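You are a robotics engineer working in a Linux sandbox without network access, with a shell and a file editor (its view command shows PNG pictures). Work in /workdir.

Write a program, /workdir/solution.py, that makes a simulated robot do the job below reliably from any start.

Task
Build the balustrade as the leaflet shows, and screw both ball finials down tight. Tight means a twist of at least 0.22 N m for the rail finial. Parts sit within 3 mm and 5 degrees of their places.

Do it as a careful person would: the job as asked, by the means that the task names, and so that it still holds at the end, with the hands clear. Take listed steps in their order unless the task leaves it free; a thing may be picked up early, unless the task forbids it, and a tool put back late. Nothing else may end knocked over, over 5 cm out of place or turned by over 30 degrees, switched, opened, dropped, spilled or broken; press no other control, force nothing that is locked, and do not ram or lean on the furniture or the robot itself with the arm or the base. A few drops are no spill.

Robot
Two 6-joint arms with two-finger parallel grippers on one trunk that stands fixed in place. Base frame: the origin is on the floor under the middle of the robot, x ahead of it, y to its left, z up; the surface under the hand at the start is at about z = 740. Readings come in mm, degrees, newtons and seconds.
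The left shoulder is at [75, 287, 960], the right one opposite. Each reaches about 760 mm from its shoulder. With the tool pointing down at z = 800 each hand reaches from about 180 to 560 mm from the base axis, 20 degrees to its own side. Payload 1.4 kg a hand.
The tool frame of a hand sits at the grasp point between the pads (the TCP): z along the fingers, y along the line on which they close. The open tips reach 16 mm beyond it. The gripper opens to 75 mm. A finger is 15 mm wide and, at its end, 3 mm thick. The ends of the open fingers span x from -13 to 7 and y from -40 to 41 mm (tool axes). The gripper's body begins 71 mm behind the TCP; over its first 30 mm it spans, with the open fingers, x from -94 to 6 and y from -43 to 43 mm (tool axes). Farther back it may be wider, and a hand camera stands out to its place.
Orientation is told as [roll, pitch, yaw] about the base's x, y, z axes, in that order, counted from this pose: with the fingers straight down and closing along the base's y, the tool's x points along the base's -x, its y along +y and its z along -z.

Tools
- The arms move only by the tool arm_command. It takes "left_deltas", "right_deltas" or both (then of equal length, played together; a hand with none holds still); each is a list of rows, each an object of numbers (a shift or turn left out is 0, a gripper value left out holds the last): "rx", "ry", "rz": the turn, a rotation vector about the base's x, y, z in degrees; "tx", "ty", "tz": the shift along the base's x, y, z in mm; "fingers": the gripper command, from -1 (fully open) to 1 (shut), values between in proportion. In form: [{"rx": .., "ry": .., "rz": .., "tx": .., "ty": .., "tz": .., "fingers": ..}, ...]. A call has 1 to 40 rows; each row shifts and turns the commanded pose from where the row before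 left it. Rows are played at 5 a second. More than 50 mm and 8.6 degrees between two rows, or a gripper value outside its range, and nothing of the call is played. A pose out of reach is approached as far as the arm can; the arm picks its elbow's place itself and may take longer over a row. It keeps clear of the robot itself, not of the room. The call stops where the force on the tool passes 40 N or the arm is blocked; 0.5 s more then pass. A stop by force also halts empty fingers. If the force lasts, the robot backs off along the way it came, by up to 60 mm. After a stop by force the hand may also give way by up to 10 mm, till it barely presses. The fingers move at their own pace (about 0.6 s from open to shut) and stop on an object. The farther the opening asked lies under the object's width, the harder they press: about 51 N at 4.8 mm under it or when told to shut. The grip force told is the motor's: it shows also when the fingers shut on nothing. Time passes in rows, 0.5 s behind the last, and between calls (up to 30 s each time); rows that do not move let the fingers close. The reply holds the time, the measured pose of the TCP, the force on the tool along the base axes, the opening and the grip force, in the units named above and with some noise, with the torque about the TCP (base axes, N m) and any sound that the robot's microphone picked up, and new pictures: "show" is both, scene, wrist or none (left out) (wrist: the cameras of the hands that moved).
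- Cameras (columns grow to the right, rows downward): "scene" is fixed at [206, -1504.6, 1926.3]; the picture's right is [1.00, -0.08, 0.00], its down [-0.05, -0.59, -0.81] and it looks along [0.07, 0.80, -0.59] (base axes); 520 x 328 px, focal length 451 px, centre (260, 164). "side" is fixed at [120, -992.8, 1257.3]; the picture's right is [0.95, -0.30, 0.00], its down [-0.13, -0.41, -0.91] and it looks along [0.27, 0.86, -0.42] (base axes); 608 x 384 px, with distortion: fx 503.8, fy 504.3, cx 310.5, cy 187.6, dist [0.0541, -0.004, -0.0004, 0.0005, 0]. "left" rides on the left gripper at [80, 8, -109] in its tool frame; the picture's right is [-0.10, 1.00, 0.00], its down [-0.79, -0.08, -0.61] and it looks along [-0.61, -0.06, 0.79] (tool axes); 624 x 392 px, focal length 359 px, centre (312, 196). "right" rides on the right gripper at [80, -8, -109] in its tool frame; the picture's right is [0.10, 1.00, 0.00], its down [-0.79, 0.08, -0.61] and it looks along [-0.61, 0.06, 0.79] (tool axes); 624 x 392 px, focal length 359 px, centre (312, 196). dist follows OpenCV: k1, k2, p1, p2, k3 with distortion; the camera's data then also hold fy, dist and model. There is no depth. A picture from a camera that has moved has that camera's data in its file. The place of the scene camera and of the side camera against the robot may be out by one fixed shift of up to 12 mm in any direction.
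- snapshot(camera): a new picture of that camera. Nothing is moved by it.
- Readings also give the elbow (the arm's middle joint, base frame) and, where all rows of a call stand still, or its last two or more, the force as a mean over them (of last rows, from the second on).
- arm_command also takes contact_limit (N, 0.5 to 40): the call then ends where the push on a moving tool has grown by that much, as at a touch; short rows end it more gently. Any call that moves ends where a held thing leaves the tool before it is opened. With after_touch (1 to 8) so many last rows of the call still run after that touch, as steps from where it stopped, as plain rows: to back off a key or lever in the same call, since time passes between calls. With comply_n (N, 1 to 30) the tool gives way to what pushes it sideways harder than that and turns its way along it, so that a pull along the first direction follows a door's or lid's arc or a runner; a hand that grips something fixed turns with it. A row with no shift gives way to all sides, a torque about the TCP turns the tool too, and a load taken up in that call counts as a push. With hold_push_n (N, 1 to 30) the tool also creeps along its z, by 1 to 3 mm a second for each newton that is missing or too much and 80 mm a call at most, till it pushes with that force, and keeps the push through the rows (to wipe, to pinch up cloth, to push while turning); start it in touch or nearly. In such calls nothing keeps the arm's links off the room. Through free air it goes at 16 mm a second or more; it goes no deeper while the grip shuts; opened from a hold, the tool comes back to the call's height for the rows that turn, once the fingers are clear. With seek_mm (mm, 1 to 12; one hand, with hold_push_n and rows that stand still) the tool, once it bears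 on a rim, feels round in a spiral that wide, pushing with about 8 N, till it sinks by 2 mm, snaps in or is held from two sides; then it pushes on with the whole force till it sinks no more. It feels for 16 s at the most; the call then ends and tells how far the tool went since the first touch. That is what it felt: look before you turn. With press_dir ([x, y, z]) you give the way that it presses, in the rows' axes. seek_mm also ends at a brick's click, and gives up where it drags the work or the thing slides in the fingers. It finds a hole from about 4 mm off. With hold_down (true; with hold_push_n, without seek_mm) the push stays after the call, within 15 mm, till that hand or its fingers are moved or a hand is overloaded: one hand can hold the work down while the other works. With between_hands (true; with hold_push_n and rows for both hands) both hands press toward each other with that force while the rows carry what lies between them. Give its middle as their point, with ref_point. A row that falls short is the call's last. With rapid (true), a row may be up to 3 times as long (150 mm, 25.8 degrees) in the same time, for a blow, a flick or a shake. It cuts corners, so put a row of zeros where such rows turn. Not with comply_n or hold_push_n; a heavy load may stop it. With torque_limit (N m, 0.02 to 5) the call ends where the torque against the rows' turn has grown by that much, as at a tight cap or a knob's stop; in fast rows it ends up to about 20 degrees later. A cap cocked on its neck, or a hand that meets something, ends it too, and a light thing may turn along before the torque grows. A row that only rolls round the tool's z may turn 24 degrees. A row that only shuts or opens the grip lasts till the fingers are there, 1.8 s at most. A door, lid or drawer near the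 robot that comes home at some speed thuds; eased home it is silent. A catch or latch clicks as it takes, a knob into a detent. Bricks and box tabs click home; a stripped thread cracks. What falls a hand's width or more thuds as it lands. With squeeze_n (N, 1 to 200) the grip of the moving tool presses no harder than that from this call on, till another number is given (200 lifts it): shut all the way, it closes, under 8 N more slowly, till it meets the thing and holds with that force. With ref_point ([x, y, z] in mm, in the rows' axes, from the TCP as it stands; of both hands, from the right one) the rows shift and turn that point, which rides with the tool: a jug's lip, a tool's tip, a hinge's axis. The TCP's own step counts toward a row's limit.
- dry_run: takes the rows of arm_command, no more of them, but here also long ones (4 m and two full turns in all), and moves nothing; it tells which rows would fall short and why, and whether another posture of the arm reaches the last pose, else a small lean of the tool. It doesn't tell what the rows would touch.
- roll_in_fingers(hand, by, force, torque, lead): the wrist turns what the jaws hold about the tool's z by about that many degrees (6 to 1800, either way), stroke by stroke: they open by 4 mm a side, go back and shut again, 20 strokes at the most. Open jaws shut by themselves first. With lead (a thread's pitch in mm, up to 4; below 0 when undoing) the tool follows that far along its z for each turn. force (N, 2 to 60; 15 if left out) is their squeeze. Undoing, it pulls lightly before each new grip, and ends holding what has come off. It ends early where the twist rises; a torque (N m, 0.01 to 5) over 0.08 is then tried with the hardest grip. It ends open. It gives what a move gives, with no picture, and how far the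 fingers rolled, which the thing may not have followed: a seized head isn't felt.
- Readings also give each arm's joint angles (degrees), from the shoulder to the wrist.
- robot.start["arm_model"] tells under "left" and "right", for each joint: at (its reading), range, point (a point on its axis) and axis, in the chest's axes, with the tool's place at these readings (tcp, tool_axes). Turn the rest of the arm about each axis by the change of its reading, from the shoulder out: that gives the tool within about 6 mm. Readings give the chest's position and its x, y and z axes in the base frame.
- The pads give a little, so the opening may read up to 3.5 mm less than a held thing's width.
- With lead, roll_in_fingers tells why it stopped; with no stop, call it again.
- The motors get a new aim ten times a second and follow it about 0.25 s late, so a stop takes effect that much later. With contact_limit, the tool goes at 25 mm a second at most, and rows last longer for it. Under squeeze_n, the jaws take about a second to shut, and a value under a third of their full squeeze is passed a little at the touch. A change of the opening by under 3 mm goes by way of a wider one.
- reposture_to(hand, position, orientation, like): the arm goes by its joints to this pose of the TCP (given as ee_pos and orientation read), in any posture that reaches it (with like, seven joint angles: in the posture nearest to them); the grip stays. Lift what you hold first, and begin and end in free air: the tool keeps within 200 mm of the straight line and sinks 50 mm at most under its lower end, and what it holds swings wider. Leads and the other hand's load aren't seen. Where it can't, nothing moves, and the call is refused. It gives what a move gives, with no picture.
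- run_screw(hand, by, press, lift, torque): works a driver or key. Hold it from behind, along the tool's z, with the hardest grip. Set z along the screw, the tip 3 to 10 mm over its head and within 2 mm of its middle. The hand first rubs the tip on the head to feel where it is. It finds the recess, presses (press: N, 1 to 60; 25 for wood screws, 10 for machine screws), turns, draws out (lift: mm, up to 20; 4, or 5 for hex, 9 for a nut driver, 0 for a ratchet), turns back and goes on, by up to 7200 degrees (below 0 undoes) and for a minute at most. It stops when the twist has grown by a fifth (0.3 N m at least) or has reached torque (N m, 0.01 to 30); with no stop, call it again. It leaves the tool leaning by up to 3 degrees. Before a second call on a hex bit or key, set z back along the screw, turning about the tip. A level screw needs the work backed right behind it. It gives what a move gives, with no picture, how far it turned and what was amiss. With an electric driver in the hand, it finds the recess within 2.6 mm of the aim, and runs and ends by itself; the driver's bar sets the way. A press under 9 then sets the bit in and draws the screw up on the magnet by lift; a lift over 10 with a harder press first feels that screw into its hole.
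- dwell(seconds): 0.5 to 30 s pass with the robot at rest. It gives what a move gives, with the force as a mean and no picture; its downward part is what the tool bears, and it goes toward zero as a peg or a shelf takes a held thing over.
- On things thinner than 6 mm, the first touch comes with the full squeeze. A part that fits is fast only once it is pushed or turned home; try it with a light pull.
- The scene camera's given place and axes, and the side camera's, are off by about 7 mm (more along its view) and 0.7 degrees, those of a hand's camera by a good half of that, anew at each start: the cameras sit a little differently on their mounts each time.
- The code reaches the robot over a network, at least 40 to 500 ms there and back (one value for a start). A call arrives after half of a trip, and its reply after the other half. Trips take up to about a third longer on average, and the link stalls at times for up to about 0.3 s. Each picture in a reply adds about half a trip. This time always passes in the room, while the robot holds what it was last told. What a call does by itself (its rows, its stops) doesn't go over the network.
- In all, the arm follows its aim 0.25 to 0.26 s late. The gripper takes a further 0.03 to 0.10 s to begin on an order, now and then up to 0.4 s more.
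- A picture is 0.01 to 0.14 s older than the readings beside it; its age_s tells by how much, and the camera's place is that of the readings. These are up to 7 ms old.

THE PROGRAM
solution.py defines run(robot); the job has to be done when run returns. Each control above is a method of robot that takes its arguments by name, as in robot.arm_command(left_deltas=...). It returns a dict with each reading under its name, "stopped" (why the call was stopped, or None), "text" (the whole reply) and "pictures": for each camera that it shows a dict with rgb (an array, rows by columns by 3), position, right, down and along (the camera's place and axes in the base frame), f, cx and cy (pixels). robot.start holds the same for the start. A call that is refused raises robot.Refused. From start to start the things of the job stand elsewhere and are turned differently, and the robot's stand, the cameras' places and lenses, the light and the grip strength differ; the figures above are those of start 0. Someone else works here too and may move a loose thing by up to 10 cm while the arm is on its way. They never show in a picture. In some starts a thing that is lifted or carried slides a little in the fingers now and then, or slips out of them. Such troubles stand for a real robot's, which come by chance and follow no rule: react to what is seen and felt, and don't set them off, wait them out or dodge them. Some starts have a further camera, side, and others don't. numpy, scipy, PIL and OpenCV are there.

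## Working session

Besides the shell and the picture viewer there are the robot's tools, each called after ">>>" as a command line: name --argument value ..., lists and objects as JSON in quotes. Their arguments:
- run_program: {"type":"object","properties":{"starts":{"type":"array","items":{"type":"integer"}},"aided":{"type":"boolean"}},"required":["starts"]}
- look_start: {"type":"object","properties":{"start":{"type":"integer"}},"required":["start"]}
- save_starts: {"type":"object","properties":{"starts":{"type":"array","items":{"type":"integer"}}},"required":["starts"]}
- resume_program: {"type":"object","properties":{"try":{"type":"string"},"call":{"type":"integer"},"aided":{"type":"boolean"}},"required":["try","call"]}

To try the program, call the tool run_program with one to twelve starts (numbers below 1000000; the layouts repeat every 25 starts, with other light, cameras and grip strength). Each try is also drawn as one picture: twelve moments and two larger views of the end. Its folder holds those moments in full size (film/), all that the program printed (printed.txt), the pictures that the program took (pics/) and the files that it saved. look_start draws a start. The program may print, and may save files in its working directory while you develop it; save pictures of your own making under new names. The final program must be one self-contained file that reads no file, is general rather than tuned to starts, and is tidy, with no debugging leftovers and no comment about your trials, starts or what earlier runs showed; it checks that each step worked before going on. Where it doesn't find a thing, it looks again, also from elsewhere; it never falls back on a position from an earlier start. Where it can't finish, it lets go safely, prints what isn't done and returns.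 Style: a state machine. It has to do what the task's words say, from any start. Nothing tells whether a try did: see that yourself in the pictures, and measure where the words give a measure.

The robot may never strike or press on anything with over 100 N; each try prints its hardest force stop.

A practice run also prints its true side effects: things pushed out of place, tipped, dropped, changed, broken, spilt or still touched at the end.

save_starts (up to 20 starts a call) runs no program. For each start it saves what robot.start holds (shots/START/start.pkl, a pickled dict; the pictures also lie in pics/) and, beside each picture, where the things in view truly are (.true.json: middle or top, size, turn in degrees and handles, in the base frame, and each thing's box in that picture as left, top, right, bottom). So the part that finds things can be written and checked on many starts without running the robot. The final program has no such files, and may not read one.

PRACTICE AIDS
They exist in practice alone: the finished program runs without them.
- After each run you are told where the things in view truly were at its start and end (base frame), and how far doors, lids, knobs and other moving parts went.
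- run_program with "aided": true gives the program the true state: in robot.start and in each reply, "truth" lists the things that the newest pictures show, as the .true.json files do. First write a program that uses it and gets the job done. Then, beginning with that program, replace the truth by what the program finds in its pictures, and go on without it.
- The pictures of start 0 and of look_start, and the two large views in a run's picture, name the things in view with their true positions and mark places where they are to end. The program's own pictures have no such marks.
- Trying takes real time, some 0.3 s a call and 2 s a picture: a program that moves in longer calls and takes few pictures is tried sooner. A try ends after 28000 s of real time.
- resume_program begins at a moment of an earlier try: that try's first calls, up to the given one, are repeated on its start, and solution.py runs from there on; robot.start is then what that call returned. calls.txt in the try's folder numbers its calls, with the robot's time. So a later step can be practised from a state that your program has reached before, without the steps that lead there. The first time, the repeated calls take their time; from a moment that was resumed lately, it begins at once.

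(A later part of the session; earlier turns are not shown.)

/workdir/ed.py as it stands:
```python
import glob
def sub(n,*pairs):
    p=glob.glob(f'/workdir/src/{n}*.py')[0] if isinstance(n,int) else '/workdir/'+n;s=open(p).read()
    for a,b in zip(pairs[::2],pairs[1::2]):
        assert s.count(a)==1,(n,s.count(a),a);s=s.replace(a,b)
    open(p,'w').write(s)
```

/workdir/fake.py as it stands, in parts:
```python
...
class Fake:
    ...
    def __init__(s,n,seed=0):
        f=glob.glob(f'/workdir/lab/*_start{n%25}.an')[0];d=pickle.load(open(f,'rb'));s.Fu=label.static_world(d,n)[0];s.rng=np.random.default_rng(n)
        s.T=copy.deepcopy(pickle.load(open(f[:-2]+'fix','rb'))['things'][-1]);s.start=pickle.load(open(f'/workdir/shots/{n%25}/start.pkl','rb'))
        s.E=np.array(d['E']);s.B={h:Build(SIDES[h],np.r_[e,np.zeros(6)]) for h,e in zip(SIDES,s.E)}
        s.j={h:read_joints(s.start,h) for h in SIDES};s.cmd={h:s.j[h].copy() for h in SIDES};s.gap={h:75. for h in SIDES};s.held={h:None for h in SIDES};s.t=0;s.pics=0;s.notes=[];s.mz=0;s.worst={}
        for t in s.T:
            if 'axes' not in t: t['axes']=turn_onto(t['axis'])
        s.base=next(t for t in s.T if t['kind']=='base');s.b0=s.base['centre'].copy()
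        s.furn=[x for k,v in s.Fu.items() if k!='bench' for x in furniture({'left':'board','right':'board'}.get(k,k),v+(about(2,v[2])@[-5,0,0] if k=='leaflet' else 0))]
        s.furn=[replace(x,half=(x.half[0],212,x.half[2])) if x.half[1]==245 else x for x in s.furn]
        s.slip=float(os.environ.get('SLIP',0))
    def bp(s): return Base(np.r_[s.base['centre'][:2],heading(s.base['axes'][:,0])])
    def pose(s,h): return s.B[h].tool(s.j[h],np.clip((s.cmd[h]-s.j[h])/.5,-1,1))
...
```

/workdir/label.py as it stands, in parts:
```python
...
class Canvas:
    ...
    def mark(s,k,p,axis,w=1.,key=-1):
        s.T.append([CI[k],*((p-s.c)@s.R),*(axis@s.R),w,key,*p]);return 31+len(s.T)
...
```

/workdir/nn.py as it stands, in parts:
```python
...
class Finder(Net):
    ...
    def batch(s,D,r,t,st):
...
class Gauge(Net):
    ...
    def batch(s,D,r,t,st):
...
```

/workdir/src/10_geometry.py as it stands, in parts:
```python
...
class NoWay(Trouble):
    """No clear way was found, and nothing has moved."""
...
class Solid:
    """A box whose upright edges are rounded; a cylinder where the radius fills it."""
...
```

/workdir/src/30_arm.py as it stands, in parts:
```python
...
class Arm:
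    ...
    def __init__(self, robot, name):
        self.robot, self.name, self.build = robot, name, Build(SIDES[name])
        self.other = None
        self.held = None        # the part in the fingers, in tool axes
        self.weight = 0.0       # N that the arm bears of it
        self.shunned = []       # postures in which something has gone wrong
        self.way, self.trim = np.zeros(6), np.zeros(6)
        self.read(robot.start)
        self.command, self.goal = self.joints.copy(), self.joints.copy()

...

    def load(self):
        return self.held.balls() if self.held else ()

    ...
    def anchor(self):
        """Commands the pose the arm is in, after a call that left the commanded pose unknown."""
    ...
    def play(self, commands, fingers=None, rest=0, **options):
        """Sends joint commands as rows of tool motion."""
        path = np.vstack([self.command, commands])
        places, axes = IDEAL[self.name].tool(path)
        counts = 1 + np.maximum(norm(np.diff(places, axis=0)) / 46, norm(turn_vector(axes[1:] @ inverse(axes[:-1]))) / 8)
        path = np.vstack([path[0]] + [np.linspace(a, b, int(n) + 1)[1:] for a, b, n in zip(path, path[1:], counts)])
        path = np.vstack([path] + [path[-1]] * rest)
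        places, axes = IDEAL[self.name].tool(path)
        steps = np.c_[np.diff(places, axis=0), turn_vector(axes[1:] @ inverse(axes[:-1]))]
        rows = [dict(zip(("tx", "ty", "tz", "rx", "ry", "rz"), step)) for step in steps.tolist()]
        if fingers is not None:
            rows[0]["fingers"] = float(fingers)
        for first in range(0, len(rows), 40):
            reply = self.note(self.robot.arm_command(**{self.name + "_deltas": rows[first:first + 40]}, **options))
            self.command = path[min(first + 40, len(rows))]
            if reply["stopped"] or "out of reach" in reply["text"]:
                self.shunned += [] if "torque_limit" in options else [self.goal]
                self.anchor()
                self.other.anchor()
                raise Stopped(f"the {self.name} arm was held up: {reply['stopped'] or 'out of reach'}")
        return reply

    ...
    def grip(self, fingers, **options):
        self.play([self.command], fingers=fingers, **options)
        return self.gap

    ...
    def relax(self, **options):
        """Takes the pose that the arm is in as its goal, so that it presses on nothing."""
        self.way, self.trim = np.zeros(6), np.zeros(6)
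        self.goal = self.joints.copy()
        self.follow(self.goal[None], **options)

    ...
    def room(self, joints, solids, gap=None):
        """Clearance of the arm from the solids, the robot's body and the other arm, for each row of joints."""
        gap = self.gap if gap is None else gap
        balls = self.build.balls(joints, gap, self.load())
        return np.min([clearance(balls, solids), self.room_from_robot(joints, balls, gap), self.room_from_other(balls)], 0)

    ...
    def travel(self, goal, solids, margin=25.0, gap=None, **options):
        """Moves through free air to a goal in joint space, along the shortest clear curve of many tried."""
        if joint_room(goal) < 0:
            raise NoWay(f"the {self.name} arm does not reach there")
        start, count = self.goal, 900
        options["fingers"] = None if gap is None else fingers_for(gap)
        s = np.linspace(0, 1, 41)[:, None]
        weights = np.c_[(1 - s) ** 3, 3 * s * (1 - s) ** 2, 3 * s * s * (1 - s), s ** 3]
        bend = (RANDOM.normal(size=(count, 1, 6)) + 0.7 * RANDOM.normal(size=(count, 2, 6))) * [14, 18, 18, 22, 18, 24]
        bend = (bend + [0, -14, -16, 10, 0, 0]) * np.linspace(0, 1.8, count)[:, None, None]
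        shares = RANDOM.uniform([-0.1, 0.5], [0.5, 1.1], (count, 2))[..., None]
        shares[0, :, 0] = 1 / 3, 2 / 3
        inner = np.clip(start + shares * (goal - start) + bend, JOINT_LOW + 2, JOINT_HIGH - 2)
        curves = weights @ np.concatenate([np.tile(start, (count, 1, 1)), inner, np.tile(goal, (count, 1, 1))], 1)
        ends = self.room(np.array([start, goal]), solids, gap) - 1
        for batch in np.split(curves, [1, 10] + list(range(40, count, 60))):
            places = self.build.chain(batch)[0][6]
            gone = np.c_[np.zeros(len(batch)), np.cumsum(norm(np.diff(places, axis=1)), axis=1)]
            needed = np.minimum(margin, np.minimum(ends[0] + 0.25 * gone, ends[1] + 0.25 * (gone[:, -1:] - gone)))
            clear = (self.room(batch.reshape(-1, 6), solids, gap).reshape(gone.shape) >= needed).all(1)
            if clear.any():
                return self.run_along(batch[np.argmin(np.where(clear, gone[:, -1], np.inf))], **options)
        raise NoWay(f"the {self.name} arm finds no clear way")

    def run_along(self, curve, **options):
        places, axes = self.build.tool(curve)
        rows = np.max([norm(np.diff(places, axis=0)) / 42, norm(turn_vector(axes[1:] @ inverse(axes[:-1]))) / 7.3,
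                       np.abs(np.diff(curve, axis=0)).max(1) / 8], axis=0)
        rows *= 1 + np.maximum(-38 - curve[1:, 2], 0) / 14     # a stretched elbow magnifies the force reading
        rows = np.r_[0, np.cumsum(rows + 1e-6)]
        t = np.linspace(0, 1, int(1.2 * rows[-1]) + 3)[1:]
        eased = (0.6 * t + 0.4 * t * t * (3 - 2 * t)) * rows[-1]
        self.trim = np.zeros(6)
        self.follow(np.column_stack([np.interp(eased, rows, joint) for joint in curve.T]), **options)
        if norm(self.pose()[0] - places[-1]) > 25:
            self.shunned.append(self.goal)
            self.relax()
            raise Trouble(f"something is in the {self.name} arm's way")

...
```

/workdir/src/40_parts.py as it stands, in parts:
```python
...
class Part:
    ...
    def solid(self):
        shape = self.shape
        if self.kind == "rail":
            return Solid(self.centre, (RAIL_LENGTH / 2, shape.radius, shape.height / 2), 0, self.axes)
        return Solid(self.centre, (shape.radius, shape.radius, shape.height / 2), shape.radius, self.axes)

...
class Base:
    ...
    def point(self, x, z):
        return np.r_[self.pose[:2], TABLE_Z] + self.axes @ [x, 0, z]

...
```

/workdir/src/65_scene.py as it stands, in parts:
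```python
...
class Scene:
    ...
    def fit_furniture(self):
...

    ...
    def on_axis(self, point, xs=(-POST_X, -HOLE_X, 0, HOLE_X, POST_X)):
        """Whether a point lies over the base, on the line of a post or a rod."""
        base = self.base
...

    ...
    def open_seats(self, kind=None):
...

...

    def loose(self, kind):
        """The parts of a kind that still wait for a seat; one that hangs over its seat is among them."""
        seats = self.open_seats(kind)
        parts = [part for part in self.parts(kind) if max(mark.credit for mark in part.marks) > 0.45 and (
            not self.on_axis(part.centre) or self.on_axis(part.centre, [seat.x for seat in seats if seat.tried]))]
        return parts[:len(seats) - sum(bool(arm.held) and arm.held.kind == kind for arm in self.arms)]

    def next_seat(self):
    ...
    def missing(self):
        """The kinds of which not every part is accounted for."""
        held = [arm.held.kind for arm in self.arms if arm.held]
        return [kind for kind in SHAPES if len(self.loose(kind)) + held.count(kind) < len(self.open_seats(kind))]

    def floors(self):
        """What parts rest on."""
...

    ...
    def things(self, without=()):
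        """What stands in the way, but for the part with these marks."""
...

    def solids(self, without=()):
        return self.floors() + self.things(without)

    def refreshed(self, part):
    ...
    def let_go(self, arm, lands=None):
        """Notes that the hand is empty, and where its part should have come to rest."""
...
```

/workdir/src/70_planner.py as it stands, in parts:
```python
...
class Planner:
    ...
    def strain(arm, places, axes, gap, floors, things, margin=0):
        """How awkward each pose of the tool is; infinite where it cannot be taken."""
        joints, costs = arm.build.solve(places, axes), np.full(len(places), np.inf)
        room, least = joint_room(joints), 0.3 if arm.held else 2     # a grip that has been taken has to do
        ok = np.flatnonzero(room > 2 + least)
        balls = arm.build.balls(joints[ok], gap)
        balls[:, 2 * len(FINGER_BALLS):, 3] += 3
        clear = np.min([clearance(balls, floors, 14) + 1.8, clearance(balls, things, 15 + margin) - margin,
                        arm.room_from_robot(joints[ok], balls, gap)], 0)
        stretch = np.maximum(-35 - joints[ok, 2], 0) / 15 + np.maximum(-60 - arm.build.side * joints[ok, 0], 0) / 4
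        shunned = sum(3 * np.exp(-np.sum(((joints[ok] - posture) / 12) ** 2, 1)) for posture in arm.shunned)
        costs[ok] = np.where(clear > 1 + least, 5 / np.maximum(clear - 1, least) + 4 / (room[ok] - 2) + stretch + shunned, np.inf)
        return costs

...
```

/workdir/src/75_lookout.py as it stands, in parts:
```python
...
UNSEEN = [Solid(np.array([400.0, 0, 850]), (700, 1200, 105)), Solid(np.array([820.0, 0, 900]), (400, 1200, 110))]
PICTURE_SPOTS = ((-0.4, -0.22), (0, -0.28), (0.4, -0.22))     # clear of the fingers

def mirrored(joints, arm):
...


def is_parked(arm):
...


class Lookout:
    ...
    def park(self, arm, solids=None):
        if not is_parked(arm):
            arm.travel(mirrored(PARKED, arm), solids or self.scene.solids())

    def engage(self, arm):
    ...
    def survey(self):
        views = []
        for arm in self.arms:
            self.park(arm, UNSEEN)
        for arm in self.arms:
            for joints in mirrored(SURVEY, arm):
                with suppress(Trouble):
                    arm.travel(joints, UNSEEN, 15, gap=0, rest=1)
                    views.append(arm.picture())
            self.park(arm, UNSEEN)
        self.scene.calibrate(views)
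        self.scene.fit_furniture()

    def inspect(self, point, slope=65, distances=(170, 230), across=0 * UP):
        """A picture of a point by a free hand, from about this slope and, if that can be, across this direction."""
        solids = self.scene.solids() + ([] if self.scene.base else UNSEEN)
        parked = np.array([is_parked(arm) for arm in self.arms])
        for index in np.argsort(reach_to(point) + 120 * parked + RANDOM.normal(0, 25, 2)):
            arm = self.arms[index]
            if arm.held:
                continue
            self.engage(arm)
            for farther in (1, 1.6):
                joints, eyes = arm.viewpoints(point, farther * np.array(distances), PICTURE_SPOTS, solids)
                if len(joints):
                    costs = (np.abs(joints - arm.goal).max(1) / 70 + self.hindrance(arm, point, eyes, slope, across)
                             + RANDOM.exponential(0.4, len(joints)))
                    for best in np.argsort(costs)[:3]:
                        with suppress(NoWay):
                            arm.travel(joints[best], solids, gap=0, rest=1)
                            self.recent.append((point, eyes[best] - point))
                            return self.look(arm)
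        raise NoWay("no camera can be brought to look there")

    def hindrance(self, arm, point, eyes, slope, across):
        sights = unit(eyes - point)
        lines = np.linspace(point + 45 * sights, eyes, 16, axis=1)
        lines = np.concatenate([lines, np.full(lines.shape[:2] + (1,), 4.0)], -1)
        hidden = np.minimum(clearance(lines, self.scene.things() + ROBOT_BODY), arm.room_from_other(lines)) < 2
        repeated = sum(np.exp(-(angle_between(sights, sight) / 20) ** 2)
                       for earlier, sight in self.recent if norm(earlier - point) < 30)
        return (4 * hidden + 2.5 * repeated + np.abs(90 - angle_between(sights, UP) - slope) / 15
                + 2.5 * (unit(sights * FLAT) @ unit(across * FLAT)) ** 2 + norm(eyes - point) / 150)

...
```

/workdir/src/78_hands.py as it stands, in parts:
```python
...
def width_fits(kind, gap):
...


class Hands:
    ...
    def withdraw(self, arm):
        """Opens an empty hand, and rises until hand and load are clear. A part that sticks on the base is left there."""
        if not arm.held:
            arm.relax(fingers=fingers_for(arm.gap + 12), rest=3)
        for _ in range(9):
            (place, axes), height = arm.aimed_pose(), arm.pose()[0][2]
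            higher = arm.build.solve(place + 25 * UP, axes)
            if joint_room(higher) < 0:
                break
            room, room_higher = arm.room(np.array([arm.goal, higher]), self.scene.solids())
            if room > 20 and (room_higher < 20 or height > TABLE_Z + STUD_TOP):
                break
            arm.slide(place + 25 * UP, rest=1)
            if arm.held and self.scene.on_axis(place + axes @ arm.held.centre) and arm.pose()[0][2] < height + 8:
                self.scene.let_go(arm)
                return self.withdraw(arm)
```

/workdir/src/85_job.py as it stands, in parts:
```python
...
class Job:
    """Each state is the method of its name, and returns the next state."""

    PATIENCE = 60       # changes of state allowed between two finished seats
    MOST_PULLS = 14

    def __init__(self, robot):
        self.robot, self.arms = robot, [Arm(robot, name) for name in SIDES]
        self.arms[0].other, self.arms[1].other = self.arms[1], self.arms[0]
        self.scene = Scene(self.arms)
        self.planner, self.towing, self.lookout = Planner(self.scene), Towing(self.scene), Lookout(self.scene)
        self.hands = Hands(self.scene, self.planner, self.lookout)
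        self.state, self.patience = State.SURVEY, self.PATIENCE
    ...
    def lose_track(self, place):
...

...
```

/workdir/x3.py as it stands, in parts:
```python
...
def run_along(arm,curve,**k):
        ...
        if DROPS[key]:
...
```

```bash
cd /workdir && cat > /tmp/e1.py <<'E'
import sys;sys.path.insert(0,'/workdir')
from ed import sub
sub(30,'''        self.shunned = []       # postures in which something has gone wrong
''','''        self.shunned = []       # postures in which something has gone wrong
        self.halted = False     # it has met something that it did not expect
        self.trail = []         # the curves it has travelled since it was last parked
''',
'''                self.shunned += [] if "torque_limit" in options else [self.goal]
                self.anchor()
''','''                if "torque_limit" not in options:
                    self.note_halt()
                self.anchor()
''',
'''    def load(self):
''','''    def note_halt(self):
        self.shunned.append(self.goal)
        self.halted = True

    def aversion(self, joints):
        """How near each row of joints is to a posture in which something has gone wrong."""
        return sum(3 * np.exp(-np.sum(((joints - posture) / 12) ** 2, 1)) for posture in self.shunned)

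    def load(self):
''',
'''                return self.run_along(batch[np.argmin(np.where(clear, gone[:, -1], np.inf))], **options)
        raise NoWay(f"the {self.name} arm finds no clear way")
''','''                self.trail.append(batch[np.argmin(np.where(clear, gone[:, -1], np.inf))])
                return self.run_along(self.trail[-1], **options)
        raise NoWay(f"the {self.name} arm finds no clear way")

    def retrace(self, solids):
        """Goes back along the curve that it came by."""
        curve = self.trail.pop()[::-1] if self.trail else None
        if curve is None or np.abs(curve[0] - self.goal).max() > 2 or self.room(curve, solids).min() < 3:
            raise NoWay(f"the {self.name} arm finds no way back")
        self.run_along(curve)
''',
'''            self.shunned.append(self.goal)
            self.relax()
''','''            self.note_halt()
            self.relax()
''')
sub(70,'''        shunned = sum(3 * np.exp(-np.sum(((joints[ok] - posture) / 12) ** 2, 1)) for posture in arm.shunned)
        costs[ok] = np.where(clear > 1 + least, 5 / np.maximum(clear - 1, least) + 4 / (room[ok] - 2) + stretch + shunned, np.inf)
''','''        tightness = 5 / np.maximum(clear - 1, least) + 4 / (room[ok] - 2)
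        costs[ok] = np.where(clear > 1 + least, tightness + stretch + arm.aversion(joints[ok]), np.inf)
''')
sub(65,'''    def loose(self, kind):
        """The parts of a kind that still wait for a seat; one that hangs over its seat is among them."""
        seats = self.open_seats(kind)
        parts = [part for part in self.parts(kind) if max(mark.credit for mark in part.marks) > 0.45 and (
            not self.on_axis(part.centre) or self.on_axis(part.centre, [seat.x for seat in seats if seat.tried]))]
        return parts[:len(seats) - sum(bool(arm.held) and arm.held.kind == kind for arm in self.arms)]
''','''    def unseated(self, kind):
        """The credible parts of a kind that are in no seat; one that hangs over its seat is among them."""
        tried = [seat.x for seat in self.open_seats(kind) if seat.tried]
        return [part for part in self.parts(kind) if max(mark.credit for mark in part.marks) > 0.45
                and (not self.on_axis(part.centre) or self.on_axis(part.centre, tried))]

    def wanted(self, kind):
        """How many parts of a kind should still lie on the bench."""
        return len(self.open_seats(kind)) - sum(bool(arm.held) and arm.held.kind == kind for arm in self.arms)

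    def loose(self, kind):
        return self.unseated(kind)[:self.wanted(kind)]
''',
'''        held = [arm.held.kind for arm in self.arms if arm.held]
        return [kind for kind in SHAPES if len(self.loose(kind)) + held.count(kind) < len(self.open_seats(kind))]
''','''        return [kind for kind in SHAPES if len(self.loose(kind)) < self.wanted(kind)]
''',
'''    def solids(self, without=()):
        return self.floors() + self.things(without)
''','''    def solids(self):
        return self.floors() + self.things()

    def suspects(self):
        """Parts seen beyond their number: where a thing has been moved, its old place is still the more trusted."""
        return [part.solid() for kind in SHAPES for part in self.unseated(kind)[self.wanted(kind):]]
''')
sub(75,'''PICTURE_SPOTS''' + ''' = ''','''LITTER = [Solid(np.array([400.0, 0, 770]), (700, 1200, 25))]    # the same for a small part that is not accounted for
PICTURE_SPOTS = ''',
'''        if not is_parked(arm):
            arm.travel(mirrored(PARKED, arm), solids or self.scene.solids())
''','''        while not is_parked(arm):
            solids = solids or self.scene.solids()
            try:
                arm.travel(mirrored(PARKED, arm), solids)
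            except NoWay:
                arm.retrace(solids)
        arm.trail.clear()
''',
'''    def inspect(self, point, slope=65, distances=(170, 230), across=0 * UP):
        """A picture of a point by a free hand, from about this slope and, if that can be, across this direction."""
        solids = self.scene.solids() + ([] if self.scene.base else UNSEEN)
''','''    def inspect(self, point, slope=65, distances=(170, 230), across=0 * UP, wary=False):
        """A picture of a point by a free hand, from about this slope and, if that can be, across this direction."""
        solids = self.scene.solids() + self.scene.suspects() + ([] if self.scene.base else UNSEEN)
        avoided = solids + (UNSEEN if wary else LITTER if self.scene.missing() else [])
''',
'''PICTURE_SPOTS, solids)
''','''PICTURE_SPOTS, avoided)
''',
'''                             + RANDOM.exponential(0.4, len(joints)))''','''                             + arm.aversion(joints) + RANDOM.exponential(0.4, len(joints)))''',
'''    def hindrance(self''','''    def overlook(self, place):
        """Looks down from a safe height, and from two sides, on a place where things may no longer be as they were."""
        for _ in range(2):
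            with suppress(NoWay):
                self.inspect(place * FLAT + (TABLE_Z + 50) * UP, 55, (300, 360), wary=True)
        self.scene.fit_furniture()

    def hindrance(self''')
sub(78,'''            room, room_higher = arm.room(np.array([arm.goal, higher]), self.scene.solids())
            if room > 20 and (room_higher < 20 or height > TABLE_Z + STUD_TOP):
                break
''','''            joints = np.array([arm.goal, higher])
            (room, room_higher), (play, play_higher) = arm.room(joints, self.scene.solids()), arm.room(joints, [])
            if play_higher < min(play, 10) or (room > 20 and (room_higher < 20 or height > TABLE_Z + STUD_TOP)):
                break
''')
sub(85,'MOST_PULLS = 14','MOST_PULLS = 20',
'''        self.scene.fit_furniture()
        for arm in (arm for arm in self.arms if not is_parked(arm)):
            lost = arm.held and not width_fits(arm.held.kind, arm.grip(SHUT))
            if lost:
                self.lose_track(arm.pose()[0])
                self.scene.let_go(arm)
            self.hands.withdraw(arm)
            if lost:
                self.lookout.inspect(self.hint * FLAT + (TABLE_Z + 50) * UP, 50, (260, 330))
''','''        self.scene.fit_furniture()
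        mishaps = []
        for arm in (arm for arm in self.arms if not is_parked(arm)):
            if arm.held and not width_fits(arm.held.kind, arm.grip(SHUT)):
                self.lose_track(arm.pose()[0])
                self.scene.let_go(arm)
                arm.halted = True
            if arm.halted:
                mishaps.append(arm.pose()[0])
            arm.halted = False
            self.hands.withdraw(arm)
        for place in mishaps:
            self.lookout.overlook(place)
''')
E
python3 /tmp/e1.py && cat lib.py | head -30 && SLIP=0.004 timeout 500 python3 fake.py 4 6 10 2>&1 | cut -c1-900
```

```text
"""the solution's sources, with float weights from FINDER and GAUGE"""
import os;os.environ['OPENBLAS_NUM_THREADS']='1'
import glob,pickle,sys,time,json,nn
for _f in sorted(glob.glob('/workdir/src/[1-8]*.py')): exec(compile(open(_f).read(),_f,'exec'))
np.set_printoptions(precision=2,suppress=True,linewidth=170)
def unpack_weights(name): return getattr(nn,name.title()).split(np.load(os.environ.get(name.upper(),f'/workdir/net/{name}.npy')))
4 seated 16 t 1779 pics 113 cpu 32 base [-38.  77.] P P L55 L55 cover:1.8/14 L50 rod:2.2/-4 L50 rod:2.2/-3 L50 rod:1.9/-4 L55 !TOUCH FIT -2 sleeve:2.2/72 L-35 L55 sleeve:2.8/-4 R-35 (rest bead up 1) L55 L25 urn:0.1/30 R40 bead:1.8/59 L35 L50 collar:1.6/-4 L55 R-45 (rest finial up -0) L60 (LOST finial up 192) [the left arm was held up: the held thing left the tool.] L55 !TOUCH PICK -2 finial:2.4/2 R55
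6 seated 8 t 799 pics 77 cpu 28 base [-4. 27.] P R55 cover:2.7/10 L-10 (rest cover up 7) R55 R75 rod:2.2/-5 L50 rod:2.6/-4 L50 rod:1.8/-4 L60 sleeve:2.1/-5 L35 (LOST cup lying 141) [the left arm was held up: the held thing left the tool.] L-60 (rest cup up 7) L55 L55 sleeve:2.0/-5 R45 (LOST bead lying 199) [the right arm was held up: the held thing left the tool.] [there is no way to take the bead to its seat.]
10 seated 8 t 1378 pics 144 cpu 86 base [-97. -37.] P P P P (LOST bead up 286) [the left arm was held up: the held thing left the tool.] P (rest bead up -0) P L-35 cover:1.0/58 R50 cover:1.9/58 L60 rod:2.6/-5 L55 rod:2.7/-4 L70 rod:2.3/-5 L55 L-45 (rest sleeve up -0) R60 sleeve:2.2/3 R60 sleeve:1.7/3 R60 (LOST urn lying 209) [the right arm was held up: the held thing left the tool.] S S S S S S S S S S S S S S S S S S S S S S S S S S S S S S S S S S S S S S S S S S S S S S S S S S S S S S S S S S S S S S S
```

```bash
cd /workdir && cat ck.py; cat > /tmp/f1.py <<'E'
import sys;sys.path.insert(0,'/workdir')
from fake import *
import __main__
for k,v in list(globals().items()): setattr(__main__,k,v)
F,job=pickle.load(open('/tmp/job.pkl','rb'))
print(F.bp().pose)
for t in F.T:
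    if 'seated' not in t: print(t['kind'],t['centre'].round(),t['axes'][:,2].round(1), ((t['centre']-F.bp().point(0,0))@F.bp().axes).round())
print(job.scene.missing(),[(p.kind,p.centre.round(),round(p.tilt)) for k in SHAPES for p in job.scene.loose(k)])
E
SLIP=0.004 DUMP=1 python3 fake.py 6 | cut -c1-100; python3 /tmp/f1.py 2>&1 | tail -15;SLIP=0.004 DUMP=1 python3 fake.py 10 | cut -c1-100; python3 /tmp/f1.py 2>&1 | tail -15
```

```text
from lib import *
import gzip
class Dummy:
    class Refused(Exception): pass
class Loader(pickle.Unpickler):
    def persistent_load(s,p): return globals()[p[1]] if p[0]=='c' else State[p[1]] if p[0]=='s' else Dummy() if p[0]=='r' else None if p[0]=='e' else np.frombuffer(p[2],'f2').reshape(p[1]).astype('f')
def ck(run,call):
    return Loader(gzip.open(glob.glob('/workdir/runs/%s/ck_%s_*.gz'%(run.replace('_','_start'),call))[0])).load()
def plan(job,extra=(),sc=.8):
    S=job.scene;ev={k:S.floor.evidence(k) for k in PIECES};im=np.full(ev['table'].shape+(3,),60.)
    for k,c in(('table',(120,150,180)),('board',(150,220,240)),('rest',(90,90,200)),('holder',(200,120,60)),('leaflet',(255,255,255))): im[ev[k]>.3]=c
    im=cv2.resize(im.astype('B'),None,fx=4*sc,fy=4*sc,interpolation=0);P=lambda p:np.int32((np.asarray(p)[...,:2]-Floor.GRID[0,0]+2)*sc)
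    def box(s,c):
        if s.radius and s.radius==s.half[0] and abs(s.axes[2,2])>.9: cv2.circle(im,tuple(P(s.centre)),int(s.radius*sc),c)
        else: cv2.polylines(im,[cv2.convexHull(P(s.centre+(np.array(np.meshgrid([-1,1],[-1,1],[-1,1])).reshape(3,-1).T*s.half)@s.axes.T))],1,c)
    for s in S.floors()[1:]+ROBOT_BODY: box(s,(0,0,0))
    for s in S.things(): box(s,(0,0,255))
    for s in extra: box(s,(0,160,0))
    return np.rot90(im[:,::-1][::-1],-1)[:,::-1][int(150*sc):int(1060*sc),int(200*sc):int(1600*sc)].copy()
if __name__=='__main__':
    cv2.imwrite('v/t.png',np.vstack([plan(ck(*a.split(':')),sc=.6) for a in sys.argv[1:]]))
6 seated 8 t 799 pics 77 cpu 28 base [-4. 27.] P R55 cover:2.7/10 L-10 (rest cover up 7) R55 R75 rod
[475.99  13.83  29.26]
base [476.  14. 844.] [0. 0. 1.] [  0.   0. 104.]
bead [ 228. -401.  772.] [0. 0. 1.] [-418. -241.   32.]
bead [490.   3. 760.] [ 0.1 -1.   0. ] [  7. -16.  20.]
urn [ 434. -344.  786.] [0. 0. 1.] [-212. -292.   46.]
rail [253.   8. 771.] [-0. -0.  1.] [-197.  104.   31.]
collar [ 265. -226.  761.] [0. 0. 1.] [-301. -106.   21.]
collar [ 261. -295.  761.] [0. 0. 1.] [-338. -165.   21.]
finial [ 213. -185.  763.] [0. 0. 1.] [-327.  -45.   23.]
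finial [ 320. -434.  764.] [0. 0. 1.] [-355. -315.   24.]
[] [('urn', array([ 434., -344.,  786.]), 0), ('bead', array([ 229., -401.,  771.]), 0), ('bead', array([490.,   4., 759.]), 88), ('rail', array([253.,   8., 771.]), 0), ('collar', array([ 262., -295.,  761.]), 0), ('collar', array([ 266., -226.,  761.]), 0), ('finial', array([ 321., -435.,  764.]), 0), ('finial', array([ 213., -185.,  763.]), 0)]
10 seated 8 t 1378 pics 144 cpu 82 base [-97. -37.] P P P P (LOST bead up 286) [the left arm was hel
[ 477.38 -104.32  -90.67]
base [ 477. -104.  845.] [0. 0. 1.] [  0.   0. 105.]
bead [ 482. -400.  772.] [ 0. -0. -1.] [296.   8.  32.]
bead [ 553. -491.  772.] [0. 0. 1.] [386.  80.  32.]
urn [ 487. -107.  762.] [ 0.7 -0.7  0.1] [ 2. 10. 22.]
rail [360. -90. 771.] [-0.  0.  1.] [ -13. -118.   31.]
collar [ 479. -548.  746.] [0. 0. 1.] [444.   7.   6.]
collar [ 340. -395.  761.] [0. 0. 1.] [ 292. -134.   21.]
finial [ 298. -267.  763.] [0. 0. 1.] [ 165. -177.   23.]
finial [ 406. -475.  778.] [0. 0. 1.] [372. -67.  38.]
['urn'] [('bead', array([ 553., -491.,  772.]), 0), ('bead', array([ 481., -400.,  772.]), 0), ('rail', array([360., -90., 771.]), 0), ('collar', array([ 479., -549.,  746.]), 0), ('collar', array([ 340., -395.,  761.]), 0), ('finial', array([ 298., -267.,  763.]), 0), ('finial', array([ 406., -475.,  778.]), 0)]
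```

```bash
cd /workdir && cat mk.sh ev3.py; ls lab | grep -c ^025; cat ev4.py | head -40; timeout 550 python3 fake.py 11 14 19 8 21 2>&1 | cut -c1-500
```

```text
#!/bin/bash
# mk.sh runs... : labels and patches
cd /workdir
for d in "$@"; do python3 lab2.py $d && HARD=1 python3 patch.py lab/$(basename $d).ix; done
"""ev3.py glob nets... : kind and sense of centred patches, for usual and odd poses"""
from nn import *
D=Patches(sorted(f[:-3] for f in glob.glob(sys.argv[1])));P=D.I;J=np.flatnonzero((P['kind']>8)&(P['kind']<16)&(P['size']>20)&(P['doubt']==0));a=P['axis'][J];K=P['kind'][J]
X=[]
for j in J:
    im=cv2.warpAffine(D.read(j),np.array([[1.5,0,55.5-1.5*23.5],[0,1.5,55.5-1.5*23.5]]),(48,48),flags=cv2.WARP_INVERSE_MAP|cv2.INTER_LINEAR);X.append(np.log(im+f4(12))-f4(4.5))
odd=(abs(a[:,0])>.1)|(a[:,1]>0)|(a[:,2]>.1)
for f in sys.argv[2:]:
    net=Gauge(np.load(f));o=np.vstack([net.forward(encode(np.vstack(X[i:i+64]),2).reshape(-1,24,24,6)) for i in range(0,len(X),64)]);hit=o[:,1:13].argmax(1)+9==K;top=(o[:,23:26]*.5*a).sum(1)
    S=(o[:,17:23]*.5)[:,[[0,3,4],[3,1,5],[4,5,2]]];ax=np.linalg.eigh(S)[1][:,:,2];ang=np.degrees(np.arccos(np.clip(abs((ax*a).sum(1)),0,1)));print(f)
    for k in range(9,16):
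        print('  %-7s'%CL[k],*('%s n%4d miss %4.1f%% sense %4.1f%% ang %4.1f/%4.1f off %.3f |'%(n,m.sum(),100-100*hit[m].mean(),100*(top[m]<0).mean()*(k in(9,11,13,15)),*np.percentile(ang[m],[50,90]),np.median(np.linalg.norm(o[m,13:15]*.2,axis=1))) for n,m in(('usual',(K==k)&~odd),('odd',(K==k)&odd)) if m.any()))
0
"""ev4.py glob net : sense by slope and size"""
from nn import *
D=Patches(sorted(f[:-3] for f in glob.glob(sys.argv[1])));P=D.I;print(P.dtype.names)
J=np.flatnonzero(np.isin(P['kind'],(9,11,13,15))&(P['size']>12)&(P['doubt']==0));a=P['axis'][J];K=P['kind'][J]
X=[np.log(cv2.warpAffine(D.read(j),np.array([[1.5,0,55.5-1.5*23.5],[0,1.5,55.5-1.5*23.5]]),(48,48),flags=cv2.WARP_INVERSE_MAP|cv2.INTER_LINEAR)+f4(12))-f4(4.5) for j in J]
net=Gauge(np.load(sys.argv[2]));o=np.vstack([net.forward(encode(np.vstack(X[i:i+64]),2).reshape(-1,24,24,6)) for i in range(0,len(X),64)]);top=(o[:,23:26]*.5*a).sum(1)
slope=np.degrees(np.arcsin(abs(a[:,2])));st=abs(a[:,0])<.1;size=P['size'][J]
for k in(9,11,13,15):
  for nm,g in(('up',st&(a[:,1]<=0)&(a[:,2]<=0)),('down',st&(a[:,1]>=0)&(a[:,2]>=0)),('other',~st)):
    for lo,hi in((12,35),(35,300)):
      m0=(K==k)&g&(size>=lo)&(size<hi)
      if m0.sum()>5: print('%-7s%-6s%3d'%(CL[k],nm,lo),*('| n%3d %3.0f%% %.2f'%(m.sum(),100*(top[m]<0).mean(),top[m].mean()) if m.any() else '|'+' '*15 for m in(m0&(slope>=s)&(slope<s+15) for s in range(0,90,15))))
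11 seated 16 t 1638 pics 105 cpu 28 base [-31. -14.] P P L55 cover:2.7/11 R50 cover:1.9/59 L50 rod:2.4/-4 L55 rod:2.6/-4 L55 rod:2.3/-4 L55 sleeve:4.0/-5 R55 L60 sleeve:2.9/-5 R50 R60 R30 R30 R55 !TOUCH FIT -3 R20 R-15 (rest finial up -0) L50 finial:3.1/3 R50
14 seated 16 t 1650 pics 116 cpu 23 base [0. 0.] L55 (rest cover up -0) L-20 cover:1.1/44 L55 L45 rod:1.6/-3 L45 L-50 L-30 L-35 L-50 R45 (rest bead up -0) L55 L55 L-45 (rest bead up 1) L15 L20 (rest rail up -1) L35 rail:2.7/-4 L50 collar:2.3/-4 L0 L55 finial:1.6/2 L50
19 seated 16 t 1572 pics 114 cpu 25 base [0. 0.] S S S S S S L0 !TOUCH PICK -2 (rest cover up -1) L55 cover:1.9/11 L-10 (rest cover up 6) L55 cover:2.2/13 L45 rod:1.8/-3 L45 rod:2.2/-3 L50 rod:2.6/-4 L-45 L55 sleeve:1.8/-4 L55 sleeve:1.2/72 L60 L55 bead:2.0/-5 L45 bead:1.9/57 L-25 rail:1.9/-5 L50 collar:1.6/-4 L55 L55 L55 finial:2.1/2
8 seated 16 t 2196 pics 150 cpu 75 base [-135.   -3.] P P P P P P P L55 (rest rod lying 6) L0 (rest cover up -0) R55 cover:2.5/12 L50 (rest rod lying 15) L65 (rest cover up 6) L55 cover:2.3/13 R-40 (rest rod lying -1) L-75 (rest rod lying 0) L65 rod:2.0/-5 R60 rod:2.4/-5 L-70 (rest rod lying 1) L-70 L55 R55 sleeve:2.0/-6 L55 sleeve:1.8/-4 R55 urn:2.4/-5 R40 bead:1.7/14 R50 bead:1.6/-4 L40 rail:2.3/-5 R50 R55 !TOUCH FIT -2 R55 finial:1.7/2 R60 finial:1.8/2
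21 seated 16 t 1829 pics 119 cpu 44 base [-182.   19.] P P P P P L50 cover:2.1/57 L25 (rest cover up 0) L55 cover:2.1/12 L50 rod:2.4/-4 L50 rod:2.6/-4 L50 rod:2.4/-4 L55 sleeve:2.5/-5 L25 cup:1.4/58 L65 (rest sleeve up 2) L60 sleeve:2.3/12 R45 bead:1.9/-4 R60 L55 bead:2.3/-4 L30 rail:2.2/-4 R50 !TOUCH FIT -2 L-10 R55 (rest finial up 1) L55 finial:3.7/1 L50 finial:2.2/3
```

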